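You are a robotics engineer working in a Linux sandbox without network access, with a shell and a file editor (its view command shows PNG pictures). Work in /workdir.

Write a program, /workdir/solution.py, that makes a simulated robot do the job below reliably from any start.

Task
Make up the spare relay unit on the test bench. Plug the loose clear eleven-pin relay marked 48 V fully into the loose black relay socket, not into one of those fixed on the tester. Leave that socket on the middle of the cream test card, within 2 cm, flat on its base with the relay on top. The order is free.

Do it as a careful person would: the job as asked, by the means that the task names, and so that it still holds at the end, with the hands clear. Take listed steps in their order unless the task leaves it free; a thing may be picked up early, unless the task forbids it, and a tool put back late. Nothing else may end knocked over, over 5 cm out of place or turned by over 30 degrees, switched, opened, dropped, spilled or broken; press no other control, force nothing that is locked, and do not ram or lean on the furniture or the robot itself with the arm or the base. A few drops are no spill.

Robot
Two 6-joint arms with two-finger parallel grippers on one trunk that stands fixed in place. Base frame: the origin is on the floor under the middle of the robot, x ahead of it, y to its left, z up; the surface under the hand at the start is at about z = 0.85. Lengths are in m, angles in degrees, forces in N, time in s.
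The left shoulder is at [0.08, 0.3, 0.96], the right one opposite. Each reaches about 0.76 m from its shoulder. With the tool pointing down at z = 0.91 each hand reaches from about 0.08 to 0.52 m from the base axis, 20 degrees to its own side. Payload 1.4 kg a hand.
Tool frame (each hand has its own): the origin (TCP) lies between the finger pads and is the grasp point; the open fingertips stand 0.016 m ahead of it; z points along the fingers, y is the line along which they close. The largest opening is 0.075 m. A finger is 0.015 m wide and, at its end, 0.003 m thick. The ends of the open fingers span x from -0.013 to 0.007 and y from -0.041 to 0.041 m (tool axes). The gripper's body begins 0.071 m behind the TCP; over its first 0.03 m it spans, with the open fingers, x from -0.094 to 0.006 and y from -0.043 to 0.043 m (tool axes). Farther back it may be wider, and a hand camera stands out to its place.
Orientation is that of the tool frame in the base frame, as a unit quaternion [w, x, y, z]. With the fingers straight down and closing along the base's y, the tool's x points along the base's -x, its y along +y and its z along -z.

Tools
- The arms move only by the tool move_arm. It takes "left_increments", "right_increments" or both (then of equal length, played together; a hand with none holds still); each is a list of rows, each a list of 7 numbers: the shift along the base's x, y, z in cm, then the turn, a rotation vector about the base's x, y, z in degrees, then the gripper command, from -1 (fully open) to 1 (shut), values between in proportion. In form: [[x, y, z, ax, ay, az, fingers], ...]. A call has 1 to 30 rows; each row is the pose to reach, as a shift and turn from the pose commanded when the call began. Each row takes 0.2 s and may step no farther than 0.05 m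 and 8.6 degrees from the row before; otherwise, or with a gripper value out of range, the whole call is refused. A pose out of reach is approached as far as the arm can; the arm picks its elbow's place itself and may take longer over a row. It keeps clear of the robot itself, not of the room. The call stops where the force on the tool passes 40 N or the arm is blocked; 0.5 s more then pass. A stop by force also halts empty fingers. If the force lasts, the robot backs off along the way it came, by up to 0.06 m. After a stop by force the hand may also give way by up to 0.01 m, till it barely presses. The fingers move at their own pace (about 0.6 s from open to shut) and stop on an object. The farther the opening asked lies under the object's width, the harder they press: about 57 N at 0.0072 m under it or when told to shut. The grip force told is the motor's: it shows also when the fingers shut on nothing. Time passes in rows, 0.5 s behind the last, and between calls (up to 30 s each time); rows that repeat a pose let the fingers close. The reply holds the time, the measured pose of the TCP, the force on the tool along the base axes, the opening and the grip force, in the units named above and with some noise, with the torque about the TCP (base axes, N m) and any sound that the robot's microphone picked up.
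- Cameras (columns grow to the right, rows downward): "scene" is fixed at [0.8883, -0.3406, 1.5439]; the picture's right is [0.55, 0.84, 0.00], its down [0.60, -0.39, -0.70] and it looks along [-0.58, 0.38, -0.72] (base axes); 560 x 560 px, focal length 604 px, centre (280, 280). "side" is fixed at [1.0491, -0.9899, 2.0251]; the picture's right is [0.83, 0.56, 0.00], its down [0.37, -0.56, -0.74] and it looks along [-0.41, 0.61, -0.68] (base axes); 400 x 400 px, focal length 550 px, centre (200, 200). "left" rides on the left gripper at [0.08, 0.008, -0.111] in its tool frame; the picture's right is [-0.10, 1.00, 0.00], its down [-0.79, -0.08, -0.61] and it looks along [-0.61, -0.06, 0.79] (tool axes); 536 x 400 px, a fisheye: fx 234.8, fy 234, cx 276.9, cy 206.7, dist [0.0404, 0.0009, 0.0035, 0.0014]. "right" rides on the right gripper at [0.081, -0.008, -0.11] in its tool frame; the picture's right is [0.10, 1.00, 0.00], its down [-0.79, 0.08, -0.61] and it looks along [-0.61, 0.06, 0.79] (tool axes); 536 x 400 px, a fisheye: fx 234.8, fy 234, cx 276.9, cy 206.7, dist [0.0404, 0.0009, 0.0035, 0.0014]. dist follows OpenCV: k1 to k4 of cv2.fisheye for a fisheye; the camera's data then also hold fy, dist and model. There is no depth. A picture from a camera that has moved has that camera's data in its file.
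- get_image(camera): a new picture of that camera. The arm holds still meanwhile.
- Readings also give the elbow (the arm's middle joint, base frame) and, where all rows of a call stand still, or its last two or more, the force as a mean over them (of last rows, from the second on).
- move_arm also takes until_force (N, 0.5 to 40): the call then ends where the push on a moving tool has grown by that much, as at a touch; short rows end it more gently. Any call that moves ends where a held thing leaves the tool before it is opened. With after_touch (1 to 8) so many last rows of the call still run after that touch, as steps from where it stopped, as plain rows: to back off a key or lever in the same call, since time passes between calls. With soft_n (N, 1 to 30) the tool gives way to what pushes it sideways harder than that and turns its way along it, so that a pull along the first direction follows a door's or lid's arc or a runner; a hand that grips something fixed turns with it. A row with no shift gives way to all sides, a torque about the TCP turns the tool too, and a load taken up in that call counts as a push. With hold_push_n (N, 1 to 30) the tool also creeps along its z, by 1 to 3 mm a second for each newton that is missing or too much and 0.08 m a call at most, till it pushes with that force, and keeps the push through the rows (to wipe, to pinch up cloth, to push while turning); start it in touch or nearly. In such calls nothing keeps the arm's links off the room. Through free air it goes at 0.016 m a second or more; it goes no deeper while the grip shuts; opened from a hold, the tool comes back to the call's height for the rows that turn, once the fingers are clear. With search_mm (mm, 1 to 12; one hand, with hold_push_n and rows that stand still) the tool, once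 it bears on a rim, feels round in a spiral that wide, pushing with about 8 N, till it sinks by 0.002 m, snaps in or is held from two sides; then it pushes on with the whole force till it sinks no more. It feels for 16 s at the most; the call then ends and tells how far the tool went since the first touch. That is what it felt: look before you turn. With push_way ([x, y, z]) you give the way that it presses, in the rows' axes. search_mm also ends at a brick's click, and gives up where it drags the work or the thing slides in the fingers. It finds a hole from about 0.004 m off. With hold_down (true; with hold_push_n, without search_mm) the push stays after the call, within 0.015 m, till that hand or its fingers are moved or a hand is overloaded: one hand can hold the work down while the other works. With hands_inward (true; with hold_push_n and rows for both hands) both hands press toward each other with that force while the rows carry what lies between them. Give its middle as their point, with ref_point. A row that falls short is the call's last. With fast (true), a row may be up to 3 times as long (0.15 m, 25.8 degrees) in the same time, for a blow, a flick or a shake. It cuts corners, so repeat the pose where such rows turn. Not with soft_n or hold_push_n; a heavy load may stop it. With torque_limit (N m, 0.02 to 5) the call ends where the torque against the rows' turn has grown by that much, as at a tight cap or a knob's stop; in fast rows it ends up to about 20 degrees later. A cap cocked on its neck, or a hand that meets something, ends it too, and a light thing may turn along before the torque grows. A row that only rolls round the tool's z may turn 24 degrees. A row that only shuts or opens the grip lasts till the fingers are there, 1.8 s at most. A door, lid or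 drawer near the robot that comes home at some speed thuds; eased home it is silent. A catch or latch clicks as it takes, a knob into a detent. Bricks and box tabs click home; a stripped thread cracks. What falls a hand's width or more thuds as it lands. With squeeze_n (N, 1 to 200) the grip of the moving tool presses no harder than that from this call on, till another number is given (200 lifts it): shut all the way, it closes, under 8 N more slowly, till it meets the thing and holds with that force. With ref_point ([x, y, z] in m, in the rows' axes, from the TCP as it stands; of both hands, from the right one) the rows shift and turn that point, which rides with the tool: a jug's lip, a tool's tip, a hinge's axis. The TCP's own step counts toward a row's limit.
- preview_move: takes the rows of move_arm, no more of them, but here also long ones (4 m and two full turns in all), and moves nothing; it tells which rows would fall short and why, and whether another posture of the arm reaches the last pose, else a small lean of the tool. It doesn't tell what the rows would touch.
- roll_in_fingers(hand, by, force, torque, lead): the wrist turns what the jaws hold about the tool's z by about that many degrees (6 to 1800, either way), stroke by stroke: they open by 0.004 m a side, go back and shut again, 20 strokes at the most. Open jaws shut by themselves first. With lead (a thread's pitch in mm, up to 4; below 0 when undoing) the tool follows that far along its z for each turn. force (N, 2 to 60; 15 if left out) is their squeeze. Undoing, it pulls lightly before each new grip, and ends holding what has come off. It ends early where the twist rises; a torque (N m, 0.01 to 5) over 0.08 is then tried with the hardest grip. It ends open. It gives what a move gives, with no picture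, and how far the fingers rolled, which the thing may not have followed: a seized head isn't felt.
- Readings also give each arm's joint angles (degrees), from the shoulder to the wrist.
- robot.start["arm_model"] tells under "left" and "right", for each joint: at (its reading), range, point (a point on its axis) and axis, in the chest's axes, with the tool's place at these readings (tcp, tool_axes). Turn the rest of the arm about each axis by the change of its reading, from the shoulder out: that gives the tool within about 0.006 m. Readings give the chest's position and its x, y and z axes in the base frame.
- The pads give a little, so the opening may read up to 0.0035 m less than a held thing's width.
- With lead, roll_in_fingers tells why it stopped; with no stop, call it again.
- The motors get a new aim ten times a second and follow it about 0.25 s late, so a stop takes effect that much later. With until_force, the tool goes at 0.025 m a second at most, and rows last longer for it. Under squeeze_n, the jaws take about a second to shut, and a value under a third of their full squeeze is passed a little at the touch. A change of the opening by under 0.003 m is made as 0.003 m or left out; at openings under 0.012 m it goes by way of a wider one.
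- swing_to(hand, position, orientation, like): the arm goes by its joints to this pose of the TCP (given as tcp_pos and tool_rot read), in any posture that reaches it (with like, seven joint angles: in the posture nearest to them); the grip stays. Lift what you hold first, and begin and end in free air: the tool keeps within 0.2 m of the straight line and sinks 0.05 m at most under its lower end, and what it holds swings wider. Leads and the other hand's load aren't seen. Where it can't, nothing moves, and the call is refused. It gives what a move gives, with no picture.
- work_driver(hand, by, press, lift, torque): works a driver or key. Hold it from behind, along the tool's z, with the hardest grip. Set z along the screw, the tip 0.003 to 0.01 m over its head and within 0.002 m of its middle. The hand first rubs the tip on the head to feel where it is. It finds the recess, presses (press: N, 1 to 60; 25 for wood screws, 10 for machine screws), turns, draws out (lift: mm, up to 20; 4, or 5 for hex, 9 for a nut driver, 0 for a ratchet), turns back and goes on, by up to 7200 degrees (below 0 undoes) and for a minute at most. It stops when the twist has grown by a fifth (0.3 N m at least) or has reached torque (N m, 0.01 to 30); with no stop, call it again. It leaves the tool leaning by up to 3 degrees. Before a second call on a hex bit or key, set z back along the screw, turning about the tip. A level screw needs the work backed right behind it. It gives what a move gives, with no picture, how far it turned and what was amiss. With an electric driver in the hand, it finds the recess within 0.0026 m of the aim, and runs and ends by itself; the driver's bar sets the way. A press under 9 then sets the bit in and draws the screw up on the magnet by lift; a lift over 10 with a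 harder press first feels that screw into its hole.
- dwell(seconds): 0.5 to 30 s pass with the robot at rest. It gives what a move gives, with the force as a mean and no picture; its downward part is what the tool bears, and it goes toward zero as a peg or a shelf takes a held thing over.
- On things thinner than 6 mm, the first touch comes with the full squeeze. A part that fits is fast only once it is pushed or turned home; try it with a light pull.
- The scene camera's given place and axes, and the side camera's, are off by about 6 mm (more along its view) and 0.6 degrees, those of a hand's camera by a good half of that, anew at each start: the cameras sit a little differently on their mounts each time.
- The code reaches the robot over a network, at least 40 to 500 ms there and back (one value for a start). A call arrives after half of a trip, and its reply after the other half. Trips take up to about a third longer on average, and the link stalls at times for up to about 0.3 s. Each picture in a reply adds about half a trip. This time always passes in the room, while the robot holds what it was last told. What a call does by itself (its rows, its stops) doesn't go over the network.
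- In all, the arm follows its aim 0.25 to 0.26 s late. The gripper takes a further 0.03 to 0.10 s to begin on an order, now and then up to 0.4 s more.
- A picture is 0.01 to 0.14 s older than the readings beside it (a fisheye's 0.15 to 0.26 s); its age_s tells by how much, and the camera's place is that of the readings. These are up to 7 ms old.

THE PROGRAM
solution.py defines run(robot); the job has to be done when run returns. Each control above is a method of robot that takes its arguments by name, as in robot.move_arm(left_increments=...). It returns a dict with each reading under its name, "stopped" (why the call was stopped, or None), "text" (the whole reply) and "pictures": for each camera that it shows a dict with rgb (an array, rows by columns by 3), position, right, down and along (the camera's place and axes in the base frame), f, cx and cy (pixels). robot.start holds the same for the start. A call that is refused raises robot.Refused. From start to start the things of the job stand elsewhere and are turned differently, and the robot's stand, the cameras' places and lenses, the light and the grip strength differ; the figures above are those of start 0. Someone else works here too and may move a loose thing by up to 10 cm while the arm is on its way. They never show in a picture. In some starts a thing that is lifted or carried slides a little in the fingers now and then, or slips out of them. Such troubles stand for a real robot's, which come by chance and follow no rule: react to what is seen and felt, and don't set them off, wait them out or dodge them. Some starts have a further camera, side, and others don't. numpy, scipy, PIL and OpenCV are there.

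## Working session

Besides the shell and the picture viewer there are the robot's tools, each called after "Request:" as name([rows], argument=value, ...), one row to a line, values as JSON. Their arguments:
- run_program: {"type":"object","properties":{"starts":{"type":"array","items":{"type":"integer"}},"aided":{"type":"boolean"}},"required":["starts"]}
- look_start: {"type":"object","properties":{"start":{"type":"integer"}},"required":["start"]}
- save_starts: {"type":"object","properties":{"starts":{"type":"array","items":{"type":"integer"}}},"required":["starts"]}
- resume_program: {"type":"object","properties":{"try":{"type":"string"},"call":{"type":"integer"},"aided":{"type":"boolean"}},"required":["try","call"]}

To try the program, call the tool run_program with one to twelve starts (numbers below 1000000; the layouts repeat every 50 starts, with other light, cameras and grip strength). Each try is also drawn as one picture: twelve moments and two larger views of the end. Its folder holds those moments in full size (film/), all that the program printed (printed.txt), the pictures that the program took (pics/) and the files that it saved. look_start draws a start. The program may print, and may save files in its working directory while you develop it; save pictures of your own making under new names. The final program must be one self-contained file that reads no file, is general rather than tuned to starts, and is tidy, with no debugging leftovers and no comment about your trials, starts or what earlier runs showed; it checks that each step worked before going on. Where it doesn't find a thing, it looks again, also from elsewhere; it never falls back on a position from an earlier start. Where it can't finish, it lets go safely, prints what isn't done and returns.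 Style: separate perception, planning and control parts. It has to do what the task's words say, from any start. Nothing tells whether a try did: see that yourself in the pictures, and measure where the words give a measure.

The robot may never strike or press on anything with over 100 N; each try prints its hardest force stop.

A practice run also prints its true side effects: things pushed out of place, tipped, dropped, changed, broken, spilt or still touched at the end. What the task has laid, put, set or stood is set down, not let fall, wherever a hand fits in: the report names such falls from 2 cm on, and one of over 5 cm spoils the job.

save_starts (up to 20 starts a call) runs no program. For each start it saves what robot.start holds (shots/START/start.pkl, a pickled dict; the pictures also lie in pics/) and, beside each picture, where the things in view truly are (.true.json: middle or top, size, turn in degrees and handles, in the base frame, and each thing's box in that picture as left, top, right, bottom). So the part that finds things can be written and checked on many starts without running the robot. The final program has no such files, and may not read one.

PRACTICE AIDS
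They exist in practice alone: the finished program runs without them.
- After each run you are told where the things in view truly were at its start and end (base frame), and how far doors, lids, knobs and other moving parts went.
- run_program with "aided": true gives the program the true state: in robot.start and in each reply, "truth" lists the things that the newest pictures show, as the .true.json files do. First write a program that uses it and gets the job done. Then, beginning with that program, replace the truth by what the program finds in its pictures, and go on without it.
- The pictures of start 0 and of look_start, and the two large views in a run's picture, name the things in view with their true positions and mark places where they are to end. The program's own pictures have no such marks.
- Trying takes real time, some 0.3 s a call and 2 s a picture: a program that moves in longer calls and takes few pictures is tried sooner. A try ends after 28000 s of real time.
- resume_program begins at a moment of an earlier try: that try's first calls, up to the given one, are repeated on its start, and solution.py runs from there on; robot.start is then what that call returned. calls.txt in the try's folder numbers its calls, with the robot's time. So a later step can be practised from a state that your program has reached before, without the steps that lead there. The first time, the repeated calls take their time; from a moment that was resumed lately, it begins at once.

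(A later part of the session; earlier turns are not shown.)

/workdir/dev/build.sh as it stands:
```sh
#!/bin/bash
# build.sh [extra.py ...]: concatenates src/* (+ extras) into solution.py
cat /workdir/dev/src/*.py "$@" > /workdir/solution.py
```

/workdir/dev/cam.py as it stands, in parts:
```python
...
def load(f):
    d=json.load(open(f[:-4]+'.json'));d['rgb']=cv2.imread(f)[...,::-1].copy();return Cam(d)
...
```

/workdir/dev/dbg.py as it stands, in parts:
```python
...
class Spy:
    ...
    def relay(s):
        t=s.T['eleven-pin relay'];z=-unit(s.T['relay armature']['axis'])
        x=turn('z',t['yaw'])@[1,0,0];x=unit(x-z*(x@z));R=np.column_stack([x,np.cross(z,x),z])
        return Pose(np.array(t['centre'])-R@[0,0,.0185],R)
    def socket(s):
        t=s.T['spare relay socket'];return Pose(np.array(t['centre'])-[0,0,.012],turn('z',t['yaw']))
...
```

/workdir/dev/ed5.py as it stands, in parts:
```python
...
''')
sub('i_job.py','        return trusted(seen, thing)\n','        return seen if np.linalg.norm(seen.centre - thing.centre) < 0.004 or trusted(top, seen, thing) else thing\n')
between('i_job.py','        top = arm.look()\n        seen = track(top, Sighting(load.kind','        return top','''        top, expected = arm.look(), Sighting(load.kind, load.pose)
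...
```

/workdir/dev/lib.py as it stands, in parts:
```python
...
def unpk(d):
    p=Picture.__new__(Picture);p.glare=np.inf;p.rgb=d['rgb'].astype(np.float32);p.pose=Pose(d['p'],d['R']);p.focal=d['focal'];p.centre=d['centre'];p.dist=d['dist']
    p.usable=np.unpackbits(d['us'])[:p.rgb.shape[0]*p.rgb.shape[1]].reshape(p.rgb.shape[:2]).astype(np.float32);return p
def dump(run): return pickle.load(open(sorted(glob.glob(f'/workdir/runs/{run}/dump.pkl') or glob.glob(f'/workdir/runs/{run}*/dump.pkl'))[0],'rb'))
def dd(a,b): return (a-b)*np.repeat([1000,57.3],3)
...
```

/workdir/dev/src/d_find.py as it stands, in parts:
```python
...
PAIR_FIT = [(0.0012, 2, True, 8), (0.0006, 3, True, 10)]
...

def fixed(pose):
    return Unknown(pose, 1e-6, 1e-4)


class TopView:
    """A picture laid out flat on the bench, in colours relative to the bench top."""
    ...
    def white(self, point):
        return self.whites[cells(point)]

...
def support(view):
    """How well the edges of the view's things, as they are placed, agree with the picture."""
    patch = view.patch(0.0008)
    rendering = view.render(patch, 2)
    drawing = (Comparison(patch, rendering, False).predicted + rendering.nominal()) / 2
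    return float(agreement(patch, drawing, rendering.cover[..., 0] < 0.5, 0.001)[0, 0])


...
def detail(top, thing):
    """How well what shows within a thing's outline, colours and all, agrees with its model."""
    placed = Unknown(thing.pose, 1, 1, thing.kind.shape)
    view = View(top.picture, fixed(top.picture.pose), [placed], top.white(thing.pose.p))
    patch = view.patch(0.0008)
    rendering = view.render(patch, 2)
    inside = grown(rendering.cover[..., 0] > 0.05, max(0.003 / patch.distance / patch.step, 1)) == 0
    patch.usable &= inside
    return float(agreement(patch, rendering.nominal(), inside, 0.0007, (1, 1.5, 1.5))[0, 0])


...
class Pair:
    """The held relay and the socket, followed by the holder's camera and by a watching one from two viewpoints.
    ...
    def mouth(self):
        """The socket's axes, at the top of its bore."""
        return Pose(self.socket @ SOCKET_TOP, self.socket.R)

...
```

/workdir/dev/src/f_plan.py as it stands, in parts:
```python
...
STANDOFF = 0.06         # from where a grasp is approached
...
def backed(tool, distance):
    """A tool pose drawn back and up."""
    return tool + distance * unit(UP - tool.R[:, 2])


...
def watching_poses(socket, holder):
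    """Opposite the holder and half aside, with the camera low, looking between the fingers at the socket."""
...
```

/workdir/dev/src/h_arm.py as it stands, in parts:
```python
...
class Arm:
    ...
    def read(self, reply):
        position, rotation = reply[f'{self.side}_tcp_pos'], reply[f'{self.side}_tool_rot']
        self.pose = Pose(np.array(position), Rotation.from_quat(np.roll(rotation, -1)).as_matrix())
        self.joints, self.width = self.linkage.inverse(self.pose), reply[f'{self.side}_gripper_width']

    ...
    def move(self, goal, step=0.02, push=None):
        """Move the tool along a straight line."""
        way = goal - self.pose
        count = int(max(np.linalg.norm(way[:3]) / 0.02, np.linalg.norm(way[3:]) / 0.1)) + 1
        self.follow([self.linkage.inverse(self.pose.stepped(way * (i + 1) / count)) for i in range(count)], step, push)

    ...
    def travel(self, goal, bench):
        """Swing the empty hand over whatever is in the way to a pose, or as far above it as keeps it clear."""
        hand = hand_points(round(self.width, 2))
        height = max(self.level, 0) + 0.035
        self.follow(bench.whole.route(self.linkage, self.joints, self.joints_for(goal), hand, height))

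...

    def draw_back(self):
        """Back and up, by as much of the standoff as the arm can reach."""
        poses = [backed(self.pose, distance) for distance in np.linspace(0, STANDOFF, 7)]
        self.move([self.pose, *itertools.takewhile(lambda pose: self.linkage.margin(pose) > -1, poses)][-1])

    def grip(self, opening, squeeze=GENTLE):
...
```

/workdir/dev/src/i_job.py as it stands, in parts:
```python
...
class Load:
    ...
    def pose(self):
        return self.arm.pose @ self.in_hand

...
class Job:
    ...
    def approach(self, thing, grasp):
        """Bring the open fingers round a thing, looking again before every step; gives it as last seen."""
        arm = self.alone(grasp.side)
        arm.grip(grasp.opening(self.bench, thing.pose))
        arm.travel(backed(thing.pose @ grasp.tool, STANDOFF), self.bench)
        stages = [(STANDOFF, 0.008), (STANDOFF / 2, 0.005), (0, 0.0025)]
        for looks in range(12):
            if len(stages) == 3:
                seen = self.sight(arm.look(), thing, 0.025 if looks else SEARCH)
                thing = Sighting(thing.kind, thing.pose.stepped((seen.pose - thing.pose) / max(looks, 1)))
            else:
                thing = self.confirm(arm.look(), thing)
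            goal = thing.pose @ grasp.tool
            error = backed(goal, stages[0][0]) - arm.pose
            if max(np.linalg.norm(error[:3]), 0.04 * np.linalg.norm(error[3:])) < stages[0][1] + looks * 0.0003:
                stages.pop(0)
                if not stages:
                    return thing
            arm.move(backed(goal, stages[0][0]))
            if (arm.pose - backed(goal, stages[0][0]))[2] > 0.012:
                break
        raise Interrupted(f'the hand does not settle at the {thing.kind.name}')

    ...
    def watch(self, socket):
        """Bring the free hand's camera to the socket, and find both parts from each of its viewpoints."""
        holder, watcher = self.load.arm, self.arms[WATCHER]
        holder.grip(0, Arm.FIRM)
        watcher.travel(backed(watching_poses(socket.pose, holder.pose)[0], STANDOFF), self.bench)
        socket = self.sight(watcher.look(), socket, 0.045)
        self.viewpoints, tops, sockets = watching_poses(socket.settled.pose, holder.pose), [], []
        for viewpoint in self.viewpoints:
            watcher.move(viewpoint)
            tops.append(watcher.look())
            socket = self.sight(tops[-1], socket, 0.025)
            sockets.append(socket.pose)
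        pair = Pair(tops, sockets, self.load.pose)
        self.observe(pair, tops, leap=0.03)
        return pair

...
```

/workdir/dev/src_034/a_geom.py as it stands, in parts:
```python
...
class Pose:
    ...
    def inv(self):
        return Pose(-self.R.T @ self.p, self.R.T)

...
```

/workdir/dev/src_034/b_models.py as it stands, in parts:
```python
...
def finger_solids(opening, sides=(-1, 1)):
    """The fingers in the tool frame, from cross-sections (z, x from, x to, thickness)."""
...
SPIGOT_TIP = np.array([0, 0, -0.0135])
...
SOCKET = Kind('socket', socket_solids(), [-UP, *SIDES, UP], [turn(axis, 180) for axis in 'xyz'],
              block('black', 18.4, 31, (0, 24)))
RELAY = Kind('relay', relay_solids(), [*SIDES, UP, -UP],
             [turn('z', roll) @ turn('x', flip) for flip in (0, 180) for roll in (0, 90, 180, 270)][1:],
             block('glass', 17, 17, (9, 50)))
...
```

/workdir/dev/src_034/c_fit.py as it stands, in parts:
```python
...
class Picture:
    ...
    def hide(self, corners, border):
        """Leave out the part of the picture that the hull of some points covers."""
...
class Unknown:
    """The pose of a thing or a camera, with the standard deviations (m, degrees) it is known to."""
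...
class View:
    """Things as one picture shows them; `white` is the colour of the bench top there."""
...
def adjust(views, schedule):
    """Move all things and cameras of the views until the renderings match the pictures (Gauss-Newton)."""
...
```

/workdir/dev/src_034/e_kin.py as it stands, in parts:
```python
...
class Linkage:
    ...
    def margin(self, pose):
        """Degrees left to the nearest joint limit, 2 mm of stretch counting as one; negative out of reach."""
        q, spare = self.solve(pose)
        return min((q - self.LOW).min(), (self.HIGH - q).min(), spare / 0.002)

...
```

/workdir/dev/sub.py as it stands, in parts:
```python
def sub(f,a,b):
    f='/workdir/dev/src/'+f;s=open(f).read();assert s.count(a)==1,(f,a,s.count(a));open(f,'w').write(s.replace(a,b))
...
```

```bash
cd /workdir/dev; cp -r src src_035; cat sub.py; python - <<'E'
from sub import *
sub('src/h_arm.py','''    def draw_back(self):
        """Back and up, by as much of the standoff as the arm can reach."""
        poses = [backed(self.pose, distance) for distance in np.linspace(0, STANDOFF, 7)]
        self.move([self.pose, *itertools.takewhile(lambda pose: self.linkage.margin(pose) > -1, poses)][-1])
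''','''    def behind(self, tool, distance=STANDOFF):
        """A tool pose drawn back and up, by as much of the distance as the arm can reach."""
        poses = [backed(tool, part) for part in np.linspace(0, distance, 7)]
        return [tool, *itertools.takewhile(lambda pose: self.linkage.margin(pose) > -1, poses)][-1]

    def draw_back(self):
        self.move(self.behind(self.pose))
''')
E
grep -n "behind" src/*.py; ls /workdir; ls /workdir/tries | tail -30
```

```text
def sub(f,a,b):
    f='/workdir/dev/src/'+f;s=open(f).read();assert s.count(a)==1,(f,a,s.count(a));open(f,'w').write(s.replace(a,b))
def between(f,a,b,new):
    f='/workdir/dev/src/'+f;s=open(f).read();assert s.count(a)==1,(a,s.count(a));i=s.index(a);j=s.index(b,i) if b else len(s);open(f,'w').write(s[:i]+new+s[j:])
src/c_fit.py:149:        pixels, surfaces, shares = (np.r_[behind.ravel(), before[glazed]] for behind, before in (
src/d_find.py:89:        ahead, behind = (cv2.erode(np.uint8(mask[:, abs(MAP_Y) < 0.35]), np.ones((10, 1)), anchor=(0, row))
src/d_find.py:91:        steps = ahead[2:] & behind[:-2]
dev
pics
runs
shots
solution.py
start0Traceback (most recent call last):
  File "<stdin>", line 2, in <module>
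  File "/workdir/dev/sub.py", line 2, in sub
    f='/workdir/dev/src/'+f;s=open(f).read();assert s.count(a)==1,(f,a,s.count(a));open(f,'w').write(s.replace(a,b))
                              ~~~~^^^
FileNotFoundError: [Errno 2] No such file or directory: '/workdir/dev/src/src/h_arm.py'
ls: cannot access '/workdir/tries': No such file or directory
```

```bash
cd /workdir/dev; cat lg.sh sm.py; W=170 ./lg.sh 035_start114 135 175
```

```text
#!/bin/bash
# lg.sh run [from] [to] : condensed log
f=$(ls -d /workdir/runs/$1 /workdir/runs/$1* 2>/dev/null | head -1)/log.txt
sed -n "${2:-1},${3:-9999}p" $f | sed -E 's/ +/ /g; s/\[ /[/g; s/\. / /g; s/\.\]/]/g' | cut -c1-${W:-190}
import sys,glob,re
# one-line-per-event summary of runs
for d in sorted(sum([glob.glob(f'/workdir/runs/{a}*') for a in sys.argv[1:]],[])):
    out=[]
    for l in open(d+'/log.txt'):
        l=re.sub(r' +',' ',l).strip();m=re.match(r'(\S+) (#\d+|!!) (.*)',l);n,t=m[2],m[3]
        if n=='!!': out.append('!!'+t[:28])
        elif t.startswith('INTERRUPTED'): out.append(f'<{n} {t[12:60]}>')
        elif t.startswith('pick'): out.append(n+' '+t.replace('relay unit','unit').replace('right','R').replace('left','L')[5:])
        elif t.startswith('pair init'): out.append('init')
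        elif t.startswith('way'): out.append(re.sub(r' -?0\. ?\]|\.\d?','',t))
        elif t.startswith('steer'):
            f=t.split()[-1]
            if out[-1].startswith('s:'): out[-1]+=','+f.replace('None','-').replace('0.7','t')
            else: out.append('s:'+f.replace('None','-').replace('0.7','t'))
        elif t in('press_again','deliver'): out.append(t)
    print(d.split('/')[-1],l.split()[0]+'s:',' | '.join(out),'\n')
 480.2 #238 pick relay unit right h71 l30
 487.1 #241 track relay unit 0.89 c=[461 -14.1 883.6] up=[-0 -0 1] x>-18 | true [459 -12 862] -20.0 0 d [-1.4 3 -3.1 -0.8 0.5 1.1] 0.7s
 489.8 #243 track relay unit 0.86 c=[460.7 -13.6 883.7] up=[-0 -0 1] x>-17 | true [459 -12 862] -20.0 0 d [-0.4 0.5 0.1 0.1 0.1 0.6] 0.8s
 492.6 #245 track relay unit 0.88 c=[460.6 -12.8 884 ] up=[-0 -0 1] x>-17 | true [459 -12 862] -20.0 0 d [-0 0.9 0.3 0.1 -0.2 -0.1] 0.7s
 495.3 #247 track relay unit 0.89 c=[460.8 -11.8 884 ] up=[-0 -0 1] x>-17 | true [459 -12 862] -20.0 0 d [0.4 1.1 0 0.2 -0.2 -0.3] 0.6s
 499.3 #248 lift
 501.7 #249 miss right [-4 -3.3 -8.9 -1 1.4 -0.2] margin 29
 515.2 #258 in hand moved [12.7 -0.8 26.2 -0.1 -0.6 -0.6] w 0.0347 0.90
 535.8 #270 lower [456 -216 850] -75
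 545.8 #276 in hand moved [1.8 -0.7 -2 0.8 1.4 -0.4] w 0.0347 0.90
 545.8 #276 card 0.86 [456 -212 850] 41 | true [457 -208 850]
 545.8 #276 way [0.9 4 0 ] | true [4 5 -1]
 545.8 #276 release
 553.1 #279 survey
 557.9 #284 edge 0.328 spots [[440, -219], [456, -199], [540, -327], [532, -375], [620, 48], [620, 48]]
 557.9 #284 inspect [455.6 -215.4] right 15
 562.8 #286 track relay unit 0.89 c=[452.6 -217.3 884.6] up=[0 -0 1] x>-75 | true [454 -212 862] -77.0 0 d [-4.3 -3.2 -2 -1.9 2.1 0.1] 1.0s
 562.8 #286 credence relay unit 0.87 (edges 0.89) [452.6 -217.3 884.6]
 562.8 #286 card 0.75 [452 -216 850] 42 | true [457 -208 850]
 562.8 #286 way [0.7 2.6 0 ] | true [3 4 0]
 562.8 #286 let_go
```

```bash
cd /workdir/dev; python - <<'E'
from sub import *
sub('h_arm.py','''    def draw_back(self):
        """Back and up, by as much of the standoff as the arm can reach."""
        poses = [backed(self.pose, distance) for distance in np.linspace(0, STANDOFF, 7)]
        self.move([self.pose, *itertools.takewhile(lambda pose: self.linkage.margin(pose) > -1, poses)][-1])
''','''    def behind(self, tool, distance=STANDOFF):
        """A tool pose drawn back and up, by as much of the distance as the arm can reach."""
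        poses = [backed(tool, part) for part in np.linspace(0, distance, 7)]
        return [tool, *itertools.takewhile(lambda pose: self.linkage.margin(pose) > -1, poses)][-1]

    def draw_back(self):
        self.move(self.behind(self.pose))
''')
sub('i_job.py','arm.travel(backed(thing.pose @ grasp.tool, STANDOFF), self.bench)','arm.travel(arm.behind(thing.pose @ grasp.tool), self.bench)')
sub('i_job.py','error = backed(goal, stages[0][0]) - arm.pose','error = arm.behind(goal, stages[0][0]) - arm.pose')
sub('i_job.py','''            arm.move(backed(goal, stages[0][0]))
            if (arm.pose - backed(goal, stages[0][0]))[2] > 0.012:
''','''            stop = arm.behind(goal, stages[0][0])
            arm.move(stop)
            if arm.pose.p[2] - stop.p[2] > 0.012:
''')
sub('i_job.py','watcher.travel(backed(watching_poses(socket.pose, holder.pose)[0], STANDOFF), self.bench)','watcher.travel(watcher.behind(watching_poses(socket.pose, holder.pose)[0]), self.bench)')
E
W=190 ./lg.sh 035_start114 | awk '{n=substr($2,2)+0; if (n>=125 && n<=175) print}'
```

```text
 256.6 #125 track relay 0.69 c=[465.7 85.5 871.6] up=[0.1 1 0.1] x>-93 | true [466 92 867] -97.0 90 d [1.7 0.9 0.4 0.1 -0 0.7] 0.2s
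 260.1 #126 lift
 262.5 #127 miss left [-2.3 1.5 -5.1 0.4 1.1 -0.3] margin 67
 273.6 #136 in hand moved [-2 -0 2.8 -0.2 -0 -0.1] w 0.0343 0.75
 279.9 #140 watch
 286.6 #143 track socket 0.95 c=[460.6 -15.1 851.8] up=[0 -0 1] x>-18 | true [458 -20 862] -19.0 0 d [-0.8 10.3 -10.1 -1.1 -0.4 -0.6] 0.4s
 289.3 #145 track socket 0.96 c=[460.8 -15.8 853.9] up=[0 -0 1] x>-18 | true [458 -20 862] -19.0 0 d [0.2 -0.8 2 -0.4 0.2 -0.2] 0.3s
 294.4 #147 track socket 0.91 c=[465.7 -21.1 853.6] up=[0 -0 1] x>-18 | true [458 -20 862] -19.0 0 d [4.6 -5.5 -0.2 -1.1 1 0.3] 0.5s
 294.4 #147 pair init shift [-4.8 -14.4 16.8] 0.1s
 294.4 #148 pair 0.77 [7.3 7.6 24 12.2 -1.6 -2.7] err [0.8 1.4 1.4 0.5 0.2 0.4] gaps [33.1 40.6 33.9 41.3] tip [0 0.2 0 ] 0 1.7s
 294.4 #148 steer [0 -3 9] [-11 0 0] None
 305.9 #153 in hand moved [3.3 0.1 -12.2 1.6 -0.6 -0.8] w 0.0339 0.75
 305.9 #153 pair 0.55 [5.3 4.8 12.4 -10.1 -3.9 7.7] err [0.3 8.1 10.9 0.5 -2.9 5.7] gaps [27.8 21.5 29.8 23.5] tip [-1.9 0 0 ] 0 1.6s
 305.9 #153 steer [0 -3 5] [-11 0 0] None
 311.6 #154 miss left [0.6 -0.2 3.4 -0.2 -0.6 0.4] margin 14
 316.6 #158 pair 0.57 [-3 -7.9 3.9 -9 2.1 0.8] err [-2 2.1 3.3 1.7 0.2 6.9] gaps [20.6 15.2 19.3 13.8] tip [-4 1 -0] 0 1.4s
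 316.6 #158 steer [0 -3 5] [-11 0 0] None
 325.6 #163 pair 0.71 [1.8 -8.4 1.4 -8.6 -1.6 -4.9] err [0.4 0.7 0.9 1 -0.7 1.9] gaps [16.7 11.6 17.9 12.7] tip [-0.3 0.5 0 ] 0 1.4s
 325.6 #163 steer [0 -3 5] [-11 0 0] None
 334.9 #168 pair 0.71 [1.7 -4.8 1.1 -10.6 -0.1 -1.1] err [0.4 -0.2 0.5 0.5 -0.4 0.9] gaps [17.5 11.1 17.6 11.2] tip [0.1 0.2 -0 ] 0 1.5s
 334.9 #168 steer [0 -3 5] [-11 0 0] None
 338.7 #169 miss left [0.3 0.4 -4.1 0.2 0.3 -0 ] margin 21
 343.5 #173 pair 0.71 [0.3 -2.2 0.6 -10.5 -0.1 -0.2] err [-0.1 -0.4 0 0.6 -0.4 0.8] gaps [17.1 10.7 17.1 10.7] tip [0 0.3 -0 ] 0 1.5s
 343.5 #173 steer [0 -3 0] [-11 0 0] 0.7
```

```bash
cd /workdir/dev; ls -t *.py | head -40 | tr '\n' ' '; echo; cat dbg.py; cat lib.py; cat h3.py
```

```text
h3.py sm.py _f.py p3.py dbg.py fault.py ed5.py h2.py ed4.py t3.py t2.py ed3.py t1.py ed2.py lib.py ed1.py h1.py g3.py g2.py g5.py g4.py g1.py v3.py fb.py p2.py p1.py e3.py c1.py e2.py w1.py o2.py e1.py o1.py z.py cal2.py s3.py s2.py s1.py cal.py a2.py 


import pickle,time,traceback
np.set_printoptions(precision=1,suppress=True,linewidth=200)
LOG=[];DUMP=[];SPY=None
def log(*a): LOG.append(f'{SPY.t:6.1f} #{SPY.n} '+' '.join(str(x) for x in a))
class Spy:
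    def __init__(s,robot): s.r=robot;s.start=robot.start;s.T={};s.Refused=robot.Refused;s.t=0;s.n=0;s.note(robot.start)
    def note(s,r):
        for t in r.get('truth') or []: s.T[t['name']]=t
        s.t=r.get('time',s.t)
        if r.get('heard') or r.get('stopped'): LOG.append(f"{s.t} !! {r.get('heard')} {r.get('stopped')}")
        return r
    def __getattr__(s,n):
        def f(**k): s.n+=1;return s.note(getattr(s.r,n)(**k))
        return f
    def relay(s):
        t=s.T['eleven-pin relay'];z=-unit(s.T['relay armature']['axis'])
        x=turn('z',t['yaw'])@[1,0,0];x=unit(x-z*(x@z));R=np.column_stack([x,np.cross(z,x),z])
        return Pose(np.array(t['centre'])-R@[0,0,.0185],R)
    def socket(s):
        t=s.T['spare relay socket'];return Pose(np.array(t['centre'])-[0,0,.012],turn('z',t['yaw']))
    def rel(s):
        try: return relv((s.socket()+SOCKET_TOP).inv@s.relay())
        except Exception: return np.zeros(6)
def relv(d): return np.r_[d@SPIGOT_TIP*1000,np.degrees(Rotation.from_matrix(d.R).as_rotvec())]
def pk(top): p=top.picture;return dict(rgb=p.rgb.astype(np.uint8),us=np.packbits(p.usable>0),p=p.pose.p,R=p.pose.R,focal=p.focal,centre=p.centre,dist=p.dist)
def pp(p): return (p.p,p.R)
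def sg(s):
    n={'socket':'spare relay socket','relay':'eleven-pin relay','relay unit':'spare relay socket','half-plugged relay':'spare relay socket'}[s.kind.name];t=SPY.T.get(n)
    return f"{s.kind.name} {s.score:.2f} c={s.centre*1000} up={s.pose.R[2]} x>{heading(s.pose.R[:,0]):.0f}"+(f" | true {np.array(t['centre'])*1000} {t['yaw']} {t['tilt']}" if t else '')
def wrap(obj,name,after=None,before=None):
    g=globals();f=g[name] if obj is None else getattr(obj,name)
    def w(*a,**k):
        b=before(*a,**k) if before else None
        t=time.process_time();r=f(*a,**k)
        if after: after(r,time.process_time()-t,b,*a,**k)
        return r
    g.__setitem__(name,w) if obj is None else setattr(obj,name,w)
wrap(None,'recognise',lambda r,t,b,top,spot,kinds:(log('  recognise',sg(r),f'{t:.1f}s'),DUMP.append(('rec',SPY.n,pk(top),spot,[k.name for k in kinds],r.kind.name,pp(r.pose),r.score))))
wrap(None,'track',lambda r,t,b,top,th,reach,tilt:(QUIET or log('  track',sg(r),'d',(r.pose-th.pose)*np.repeat([1000,57.3],3),f'{t:.1f}s'),DUMP.append(('track',SPY.n,pk(top),th.kind.name,pp(th.pose),(reach,tilt),pp(r.pose),r.score))))
wrap(None,'camera_correction',lambda r,t,b,*a:log('  mount',r.p*1000))
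wrap(None,'likely_spots',lambda r,t,b,tops,e:(log('  edge',round(e,3),'spots',[list((p[:2]*1000).astype(int).tolist()) for p in r[:6]]),DUMP.append(('survey',SPY.n,[pk(x) for x in tops]))))
wrap(None,'way_to_middle',lambda r,t,b,top,pose,**k:(log('  way',None if r is None else r*1000,'| true',(np.array(SPY.T.get('test card',{'centre':[0]})['centre'])-SPY.socket().p)*1000),DUMP.append(('way',SPY.n,pk(top),pp(pose),k,r))))
wrap(Pair,'__init__',lambda r,t,b,p,w,so,rel:log('  pair init','shift',(p.socket.p-so[0].p)*1000,f'{t:.1f}s'))
wrap(TopView,'card',lambda r,t,b,top,**k:log('  card',round(float(r.score),2),r.middle*1000,r.yaw,'| true',np.array(SPY.T.get('test card',{'centre':[0]})['centre'])*1000))
def pairlog(r,t,b,pair,h,w,relay,tool):
    e=relv(pair.mouth.inv@pair.relay);log(f'  pair {r:.2f}',e,'err',e-SPY.rel(),'gaps',pair.gaps*1000,'tip',(pair.mouth-pair.level_mouth)[3:]@pair.mouth.R*57.3,SPY.T['spare relay socket']['tilt'],f'{t:.1f}s');DUMP.append(('pair',SPY.n,*b,pp(relay),pp(tool),SPY.rel(),e))
wrap(Pair,'update',pairlog,lambda pair,h,w,*a:(pk(h),[pk(x) for x in w],(pp(pair.socket),[pp(x) for x in pair.sockets],pair.up)))
QUIET=False
def quiet(v):
    global QUIET;QUIET=v
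wrap(Job,'steer',None,lambda s,pair,tip,R,push=None,step=0:log('steer',np.array(tip)*1000,np.degrees(Rotation.from_matrix(R).as_rotvec()),push))
def held(r,t,b,s):
    quiet(False);d=(s.load.in_hand-b)*np.repeat([1000,57.3],3)
    if abs(d).max()>2 or DUMP[-1][-1]<.4: log('  in hand moved',d,'w',s.load.arm.width,f'{DUMP[-1][-1]:.2f}')
wrap(Job,'check_load',held,lambda s:(quiet(True),s.load.in_hand)[1])
wrap(Arm,'move',lambda r,t,b,a,goal,step=0,push=None:(lambda e:(not push) and abs(e).max()>3 and log('    miss',a.side,e,f'margin {a.linkage.margin(goal):.0f}'))((a.pose-goal)*np.repeat([1000,57.3],3)))
for n in('survey','lift','release','let_go','press','press_again','deliver','watch'): wrap(Job,n,None,lambda *a,n=n:log(n))
wrap(Job,'pick',None,lambda s,t,g:log('pick',t.kind.name,g.side,f'h{heading(-(t.pose@g.tool).R[:,0]):.0f} l{np.degrees(np.arcsin(-(t.pose@g.tool).R[2,0])):.0f}'))
wrap(Job,'lower',None,lambda s,p:log('lower',p.p*1000,f'{heading(p.R[:,0]):.0f}'))
_ii=Interrupted.__init__
Interrupted.__init__=lambda s,*a:(log('INTERRUPTED',*a),_ii(s,*a),quiet(False))[1]
_run=run
def run(robot):
    global SPY
    SPY=Spy(robot)
    try: _run(SPY)
    finally:
        open('log.txt','w').write('\n'.join(LOG)+'\n');pickle.dump(DUMP,open('dump.pkl','wb'))
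wrap(None,'credence',lambda r,t,b,top,th,e:log(f'    credence {th.kind.name} {r:.2f} (edges {th.score:.2f})',th.centre*1000))
wrap(Job,'inspect',None,lambda s,spot,side=None,leans=STEEP:log('inspect',spot[:2]*1000,side,leans[0]))
import glob,json,pickle,sys,time,os
for _f in sorted(glob.glob('/workdir/dev/src/*.py')): exec(compile(open(_f).read(),_f,'exec'))
np.set_printoptions(precision=4,suppress=True,linewidth=170)
def loadpic(f):
    d=json.load(open(f[:-4]+'.json'));d['rgb']=cv2.imread(f)[...,::-1].copy();return Picture(d)
def tor(im):
    return (np.clip(im@np.linalg.inv(TO_OPPONENT)*.7,0,1)**.7*255).astype(np.uint8)[...,::-1]
def showfit(v,pitch=.0004,fine=3,supple=True,S=300):
    p=v.patch(pitch);r=v.render(p,fine);m=Comparison(p,r,supple)
    ims=[tor(p.image)*p.usable[...,None],tor(m.predicted),np.clip(128+m.residual[...,:1].repeat(3,2)*250,0,255).astype(np.uint8)]
    return np.hstack([cv2.resize(i,(S,S),interpolation=cv2.INTER_CUBIC) for i in ims]),m
def grid(ims,c,f='/workdir/dev/m.png'):
    ims=list(ims)
    while len(ims)%c: ims.append(np.zeros_like(ims[0]))
    cv2.imwrite(f,np.vstack([np.hstack(ims[i:i+c]) for i in range(0,len(ims),c)]))
def white_at(pic,spot):
    p=Patch(pic,pic.pose,spot,.07,.003,np.ones(3));rgb=(p.image@np.linalg.inv(TO_OPPONENT))[p.usable];y=rgb.mean(1)
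    return np.median(rgb[y>np.median(y)*.9],0)
def rectify(pic,cam,pose,axis,val,a,b,res=10):
    # plane axis=val (mm) ; a,b ranges for remaining axes
    o=[i for i in range(3) if i!=axis]
    A,B=np.meshgrid(np.arange(a[0],a[1],1/res),np.arange(b[1],b[0],-1/res));X=np.zeros(A.shape+(3,));X[...,axis]=val;X[...,o[0]]=A;X[...,o[1]]=B
    return pic.sample(cam.inv@(pose@(X*MM)),1)
KINDS={k.name:k for k in(SOCKET,RELAY,UNIT,LOOSE_UNIT)}
def unpk(d):
    p=Picture.__new__(Picture);p.glare=np.inf;p.rgb=d['rgb'].astype(np.float32);p.pose=Pose(d['p'],d['R']);p.focal=d['focal'];p.centre=d['centre'];p.dist=d['dist']
    p.usable=np.unpackbits(d['us'])[:p.rgb.shape[0]*p.rgb.shape[1]].reshape(p.rgb.shape[:2]).astype(np.float32);return p
def dump(run): return pickle.load(open(sorted(glob.glob(f'/workdir/runs/{run}/dump.pkl') or glob.glob(f'/workdir/runs/{run}*/dump.pkl'))[0],'rb'))
def dd(a,b): return (a-b)*np.repeat([1000,57.3],3)
def shown(top,kind,pose,**k):
    return showfit(View(top.picture,fixed(top.picture.pose),[Unknown(pose,1,1,kind.shape)],top.white(pose.p)),**k)[0]
from lib import *
D=dump(sys.argv[1]);ims=[]
for e in D:
    if e[0]=='track' and int(sys.argv[2])<=e[1]<=int(sys.argv[3]):
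        k=KINDS[e[3]];cam=Pose(e[2]['p'],e[2]['R']);top=TopView(unpk(e[2]));a,b=Pose(*e[4]),Pose(*e[6])
        print(e[1],k.name,e[5],'exp',((cam.inv@(a@k.shape.centre))*1000).round(1),round(fit(top,k,a,[]).score,2),'seen',((cam.inv@(b@k.shape.centre))*1000).round(1),round(e[7],2))
        im=shown(top,k,b,S=200)[:,:400].astype(np.uint8).copy();cv2.putText(im,str(e[1]),(5,20),0,.6,(0,0,255),2);ims.append(im)
grid(ims[:12],3)
```

```bash
cd /workdir/dev; sed -n 175,288p src/c_fit.py; ls /workdir/runs | tail -40 | tr '\n' ' '; df -h /workdir | tail -1
```

```text
    A `supple` background follows the clutter round the things; otherwise it is taken to be plain.
    """

    def __init__(self, patch, rendering, supple):
        image, cover = patch.image, rendering.cover
        kinds = rendering.surfaces % SURFACES
        usable = patch.usable.astype(np.float32)
        free = usable * (cover[..., 0] > 0.97)
        plain = np.exp(-((image - SURFACE_COLOUR[0]) ** 2).sum(2) / 0.5).astype(np.float32)
        background = local_mean(image, free if supple else free * plain ** 4, 2.5 if supple else 12)
        clutter = local_mean(((image - background) ** 2).sum(2, keepdims=True), free, 2.5)[..., 0]
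        seen_through = cover[..., :1] + SURFACE_COLOUR[BEHIND_GLASS, 0] * cover[..., 1:2]
        design = cover.reshape(-1, len(kinds))
        target = (image - seen_through * background).reshape(-1, 3)
        expected = SURFACE_COLOUR[kinds].copy()
        expected[:2] = 0
        belief = COLOUR_BELIEF / SURFACE_SPREAD[kinds] ** 2
        variance = (design @ SURFACE_GRAIN[kinds] ** 2).reshape(usable.shape)
        if supple:
            variance = variance + seen_through[..., 0] * clutter
        colours = expected
        for softness in (9.0, 1.0, 1.0):
            error = ((target - design @ colours) ** 2).sum(1).reshape(usable.shape) / variance
            weight = usable / variance / (1 + error / (OUTLIER * softness))
            weighted = design * weight.reshape(-1, 1)
            normal, moment = weighted.T @ design, weighted.T @ target
            colours = np.column_stack([
                np.linalg.solve(normal + np.diag(belief[:, c]), moment[:, c] + belief[:, c] * expected[:, c])
                for c in range(3)]).astype(np.float32)
        self.predicted = seen_through * background + (design @ colours).reshape(image.shape)
        self.residual = image - self.predicted
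        error = (self.residual ** 2).sum(2) / variance
        self.weight = usable / variance / (1 + error / OUTLIER)


@dataclass
class Unknown:
    """The pose of a thing or a camera, with the standard deviations (m, degrees) it is known to."""
    pose: Pose
    shift: tuple
    angle: tuple
    shape: object = None

    def __post_init__(self):
        self.prior = self.pose
        self.stiffness = np.r_[np.broadcast_to(self.shift, 3), np.radians(np.broadcast_to(self.angle, 3))] ** -2.0

    @property
    def centre(self):
        return self.pose @ self.shape.centre


@dataclass
class View:
    """Things as one picture shows them; `white` is the colour of the bench top there."""
    picture: Picture
    camera: Unknown
    things: list
    white: np.ndarray
    focus: np.ndarray = None

    def patch(self, pitch, margin=0.008):
        """The patch that takes in the things, or only the points in `focus`."""
        corners = np.vstack([t.pose @ t.shape.outline for t in self.things]) if self.focus is None else self.focus
        spot = (corners.min(0) + corners.max(0)) / 2
        sight = spot - self.camera.pose.p
        rays = corners - self.camera.pose.p
        rays = rays / (rays @ sight)[:, None] * (sight @ sight)
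        radius = min(np.linalg.norm(rays - sight, axis=1).max(), np.linalg.norm(sight)) + margin
        return Patch(self.picture, self.camera.pose, spot, radius, pitch, self.white)

    def render(self, patch, fine):
        inverse = patch.frame(self.camera.pose).inv
        return Rendering(patch.size, patch.step, [(t.shape, inverse @ t.pose) for t in self.things], fine)


def sensitivities(view, patch, fine, supple):
    """For each thing of a view: the points of it that show, how their colours would change with a shift of
    those points, how much each counts, and by how much each colour is off."""
    rendering = view.render(patch, fine)
    match = Comparison(patch, rendering, supple)
    frame = patch.frame(view.camera.pose)
    dv, du = np.gradient(match.predicted, patch.step, axis=(0, 1))
    for index, thing in enumerate(view.things):
        mine = (rendering.owner == index) & patch.usable
        rays, near = patch.rays[mine], rendering.near[mine][:, None]
        slope = np.stack([du[mine], dv[mine], -du[mine] * rays[:, :1] - dv[mine] * rays[:, 1:2]], -1)
        yield (thing, (frame @ (rays / near))[:, None], -slope * near[..., None] @ frame.R.T,
               np.repeat(PIXEL_TRUST * match.weight[mine], 3), match.residual[mine].ravel())


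def adjust(views, schedule):
    """Move all things and cameras of the views until the renderings match the pictures (Gauss-Newton)."""
    unknowns = list({id(u): u for view in views for u in [view.camera, *view.things]}.values())
    slot = {id(u): slice(6 * i, 6 * i + 6) for i, u in enumerate(unknowns)}
    stiffness = np.concatenate([u.stiffness for u in unknowns])
    for pitch, fine, supple, rounds in schedule:
        patches = [view.patch(pitch) for view in views]
        for _ in range(rounds):
            normal = np.diag(stiffness)
            pull = stiffness * np.concatenate([u.prior - u.pose for u in unknowns])
            for view, patch in zip(views, patches):
                for thing, points, slope, weight, residual in sensitivities(view, patch, fine, supple):
                    jacobian = np.zeros((len(residual), len(stiffness)))
                    for part, sign in ((thing, 1), (view.camera, -1)):
                        lever = np.cross(points - part.pose.p, slope)
                        jacobian[:, slot[id(part)]] = sign * np.dstack([slope, lever]).reshape(-1, 6)
                    normal += jacobian.T * weight @ jacobian
                    pull += jacobian.T * weight @ residual
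            step = np.linalg.solve(normal, pull) * OVERSTEP
            for u in unknowns:
                u.pose = u.pose.stepped(step[slot[id(u)]])
            if np.abs(step.reshape(-1, 6) * [1, 1, 1, 0.03, 0.03, 0.03]).max() < 0.02 * pitch:
                break
029_start36 029_start4 029_start46 029_start7 030_start13 030_start33 030_start38 030_start42 030_start8 030_start83 031_start24 031_start26 031_start30 031_start33 031_start37 031_start83 032_start0 032_start2 032_start26 032_start42 032_start6 032_start8 033_start1 033_start2 033_start25 033_start3 033_start48 033_start83 034_start105 034_start107 034_start109 034_start110 034_start111 034_start114 034_start26 034_start6 035_start109 035_start110 035_start114 035_start6 /dev/vda        252G  3.8G   78G   5% /
```

```bash
cd /workdir/dev; cat > q1.py <<'E'
from lib import *
def update(self, holder, watchers, relay, tool, mode):
    things = [Unknown(self.socket, 0.008, 2.5, SOCKET.shape), Unknown(relay, 0.002, 1.5, RELAY.shape)]
    views = []
    for top, socket in zip(watchers, self.sockets):
        to_watcher = socket @ self.socket.inv
        eye = Unknown(to_watcher.inv @ top.picture.pose, 0.008, 2.5)
        for solid in finger_solids(0.034, [np.sign((tool.inv @ eye.pose.p)[1])]):
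            top.picture.hide(to_watcher @ (tool @ solid.corners), 2)
        views.append(View(top.picture, eye, things, top.white(socket.p)))
    s=things[1].stiffness
    if mode: things[1].stiffness=s*1e6
    adjust(views, PAIR_FIT[:1])
    things[1].stiffness=s
    mid=dd(things[1].pose,relay)
    own=View(holder.picture, fixed(holder.picture.pose), things, holder.white(relay.p))
    adjust([own, *views], PAIR_FIT[1:])
    self.socket, self.relay = (thing.pose for thing in things)
    self.sockets = [view.picture.pose @ view.camera.pose.inv @ self.socket for view in views]
    return min(support(view) for view in views),support(own),mid
def relv(d): return np.r_[d@SPIGOT_TIP*1000,np.degrees(Rotation.from_matrix(d.R).as_rotvec())]
np.set_printoptions(precision=1)
for d in sorted(sum([glob.glob(f'/workdir/runs/{a}*/dump.pkl') for a in sys.argv[1:]],[])):
    D=[e for e in pickle.load(open(d,'rb')) if e[0]=='pair'];last=-99
    for e in D:
        first=e[1]-last>12;last=e[1]
        if not first: continue
        _,n,h,w,(so,sos,up),rel,tool,tr,_e=e
        for mode in (0,1):
            p=Pair.__new__(Pair);p.socket=Pose(*so);p.sockets=[Pose(*x) for x in sos];p.up=up
            s,o,mid=update(p,TopView(unpk(h)),[TopView(unpk(x)) for x in w],Pose(*rel),Pose(*tool),mode)
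            print(d.split('/')[-2],n,mode,f'{s:.2f} own {o:.2f}','err',relv(p.mouth.inv@p.relay)-tr,'mid',np.linalg.norm(mid[:3]).round(1),'relay moved',dd(p.relay,Pose(*rel)))
E
export OMP_NUM_THREADS=1 OPENBLAS_NUM_THREADS=1; (timeout 500 python q1.py 035 034 > /tmp/a.txt & timeout 500 python q1.py 033 032 > /tmp/b.txt; wait); cat /tmp/a.txt /tmp/b.txt | sed -E 's/ +/ /g'
```

```text
034_start105 124 0 0.70 own 0.90 err [-0.4 -0.1 0.3 0.4 0. 0.2] mid 0.3 relay moved [-0.3 1.3 0.6 1.7 0.3 0.1]
034_start105 124 1 0.70 own 0.90 err [-0.3 0. 0.3 0.6 -0.1 0.1] mid 0.0 relay moved [-0.1 1.3 0.8 1.6 0.1 0.2]
034_start107 69 0 0.78 own 0.91 err [-0.1 0.4 0.2 0.5 -0. 0.3] mid 1.3 relay moved [ 1.5 1.9 -0.6 3. -2.1 -0.5]
034_start107 69 1 0.77 own 0.92 err [-0. -0.9 -0.2 -1.4 -0. -0.2] mid 0.0 relay moved [ 0.7 1.3 0.3 1.6 -0.9 -0.1]
034_start110 151 0 0.74 own 0.87 err [-0.1 0.2 0.7 0. -0.4 0.7] mid 0.5 relay moved [ 0.1 1.2 0.1 1.7 -0.2 0. ]
034_start110 151 1 0.74 own 0.87 err [-0.2 0. 0.6 -0.3 -0.3 0.8] mid 0.0 relay moved [ 0.1 1.1 0.3 1.4 -0.1 0.2]
034_start111 122 0 0.74 own 0.90 err [ 0.9 0.2 -0.4 0. 0.5 -0.9] mid 0.3 relay moved [ 0.6 1.4 0.5 1.9 -0.8 0.1]
034_start111 122 1 0.74 own 0.90 err [ 0.8 0.1 -0.4 -0.2 0.7 -0.6] mid 0.0 relay moved [ 0.1 1.5 0.6 1.8 -0.2 -0. ]
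034_start114 119 0 0.78 own 0.90 err [-0.6 -1.2 0.6 0.6 0.3 0.3] mid 0.2 relay moved [ 0.3 0.4 0.1 0.6 -0.4 -0. ]
034_start114 119 1 0.78 own 0.89 err [-0.6 -1.3 0.6 0.5 0.5 0.4] mid 0.0 relay moved [ 0.2 0.4 0.1 0.5 -0.3 -0.1]
034_start26 363 0 0.83 own 0.89 err [ 0.1 -2. -0. -1. -0.2 -0.8] mid 0.7 relay moved [ 0.4 1.1 -2.7 3.1 -0.8 0.1]
034_start26 363 1 0.82 own 0.90 err [ 1.1 1.1 -0.6 3.5 -1.6 -0.9] mid 0.0 relay moved [-1. -0.5 -0.5 -0.5 1.3 -0.2]
035_start109 141 0 0.77 own 0.85 err [-1. -0.8 0.7 -0.5 0.4 1.1] mid 0.3 relay moved [-0.5 1.2 -0.3 1.8 0.8 -0.2]
035_start109 141 1 0.77 own 0.87 err [-0.7 -0.6 0.8 -0.2 -0.1 0.2] mid 0.0 relay moved [ 0.4 1. 0. 1.4 -0.5 0.2]
035_start110 127 0 0.76 own 0.85 err [-0.9 0.6 0.3 -0.2 -0.1 0.2] mid 0.4 relay moved [-0.2 2. 0.3 2.7 0.1 0.3]
035_start110 127 1 0.77 own 0.76 err [-0.9 0.9 0.3 -0.1 -0.1 0. ] mid 0.0 relay moved [ 0.6 0.4 0.4 0.4 -0.8 0. ]
035_start114 148 0 0.77 own 0.13 err [0.8 1.4 1.4 0.5 0.2 0.4] mid 0.7 relay moved [ 1.1 -0. -7.8 6.8 -2.5 -2.3]
035_start114 148 1 0.77 own 0.68 err [ 0.5 0.8 1.2 -0.2 0.3 1.1] mid 0.0 relay moved [ 0.7 2.5 0.5 3. -0.9 0.1]
035_start6 86 0 0.75 own 0.89 err [-0.6 -0.2 -0.2 0.5 0.5 0.3] mid 0.6 relay moved [ 0.2 1.4 -0.5 2.3 -0.3 0.2]
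035_start6 86 1 0.75 own 0.89 err [-0.6 -0.3 -0.3 0. 0.6 0.3] mid 0.0 relay moved [-0.1 1.5 0.1 1.9 0.2 0.1]
035_start6 201 0 0.78 own 0.89 err [ 0.1 0.8 0.2 0.1 0.1 -0.8] mid 0.6 relay moved [ 0.9 -0.3 -0.1 -0.3 -1.1 0.4]
035_start6 201 1 0.78 own 0.88 err [-0.2 0.6 0.2 -0. 0.3 -0.2] mid 0.0 relay moved [ 0.3 -0.2 -0. -0.2 -0.3 0.1]
```

```bash
cd /workdir/dev; python - <<'E'
s=open('q1.py').read()
s=s.replace("    mid=dd(things[1].pose,relay)\n","    mid=dd(things[1].pose,relay)\n    if mode==2:\n        for u in [things[0]]+[v.camera for v in views]: u.prior=u.pose\n")
i=s.index("for d in sorted")
s=s[:i]+'''
out=[]
for d in sorted(sum([glob.glob(f'/workdir/runs/{a}*/dump.pkl') for a in sys.argv[2:]],[])):
    D=[e for e in pickle.load(open(d,'rb')) if e[0]=='pair'];last=-99
    for e in D:
        first=e[1]-last>12;last=e[1]
        _,n,h,w,(so,sos,up),rel,tool,tr,_e=e
        row=[]
        for mode in (0,1,2):
            p=Pair.__new__(Pair);p.socket=Pose(*so);p.sockets=[Pose(*x) for x in sos];p.up=up
            s,o,mid=update(p,TopView(unpk(h)),[TopView(unpk(x)) for x in w],Pose(*rel),Pose(*tool),mode)
            row.append(np.r_[s,o,relv(p.mouth.inv@p.relay)-tr,dd(p.relay,Pose(*rel))])
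        out.append((d.split('/')[-2],n,first,np.array(row)))
        pickle.dump(out,open(sys.argv[1],'wb'))
'''
open('q2.py','w').write(s)
E
export OMP_NUM_THREADS=1 OPENBLAS_NUM_THREADS=1; (timeout 560 python q2.py /tmp/a.pkl 035 034_start26 & timeout 560 python q2.py /tmp/b.pkl 034_start1 ; wait); cat > q3.py <<'E'
import pickle,numpy as np
np.set_printoptions(precision=2,suppress=True,linewidth=170)
O=pickle.load(open('/tmp/a.pkl','rb'))+pickle.load(open('/tmp/b.pkl','rb'))
for f in (True,False):
    A=np.array([o[3] for o in O if o[2]==f and not(o[0]=='035_start114' and o[1] in(153,158,163))]);print(f,len(A))
    print(A[:,:,:2].mean(0).T,A[:,:,:2].min(0).T);print(np.sqrt((A[:,:,2:]**2).mean(0)))
E
python q3.py
```

```text
True 11
[[0.76 0.76 0.76]
 [0.82 0.86 0.86]] [[0.7  0.7  0.7 ]
 [0.13 0.68 0.68]]
[[0.63 0.93 0.57 0.49 0.3  0.61 0.69 1.28 2.52 2.87 1.14 0.71]
 [0.62 0.73 0.57 1.16 0.59 0.55 0.5  1.23 0.41 1.52 0.63 0.15]
 [0.66 0.76 0.6  1.06 0.57 0.53 0.51 1.24 0.43 1.52 0.65 0.13]]
False 128
[[0.77 0.77 0.77]
 [0.88 0.88 0.88]] [[0.7  0.7  0.7 ]
 [0.72 0.82 0.78]]
[[0.64 0.58 0.59 1.03 0.77 1.18 0.5  0.29 0.48 0.63 0.7  0.16]
 [0.6  0.5  0.47 0.68 0.51 1.14 0.37 0.28 0.46 0.55 0.51 0.15]
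 [0.6  0.5  0.49 0.7  0.56 1.13 0.37 0.28 0.45 0.55 0.51 0.15]]
```

```bash
cd /workdir/dev; python - <<'E'
from sub import *
sub('d_find.py','''def fixed(pose):
    return Unknown(pose, 1e-6, 1e-4)''','''def fixed(pose, shape=None):
    return Unknown(pose, 1e-6, 1e-4, shape)''')
sub('d_find.py','''Unknown(relay, 0.002, 1.5, RELAY.shape)]
        views''','''fixed(relay, RELAY.shape)]
        views''')
sub('d_find.py','''        adjust(views, PAIR_FIT[:1])
''','''        adjust(views, PAIR_FIT[:1])
        things[1] = Unknown(relay, 0.002, 1.5, RELAY.shape)
''')
sub('d_find.py','''    placed = Unknown(thing.pose, 1, 1, thing.kind.shape)
    view = View(top.picture, fixed(top.picture.pose), [placed], top.white(thing.pose.p))
''','''    view = View(top.picture, fixed(top.picture.pose), [fixed(thing.pose, thing.kind.shape)], top.white(thing.pose.p))
''')
E
./build.sh dbg.py; python -c "import ast;ast.parse(open('/workdir/solution.py').read())"
```

```text
(no output)
```

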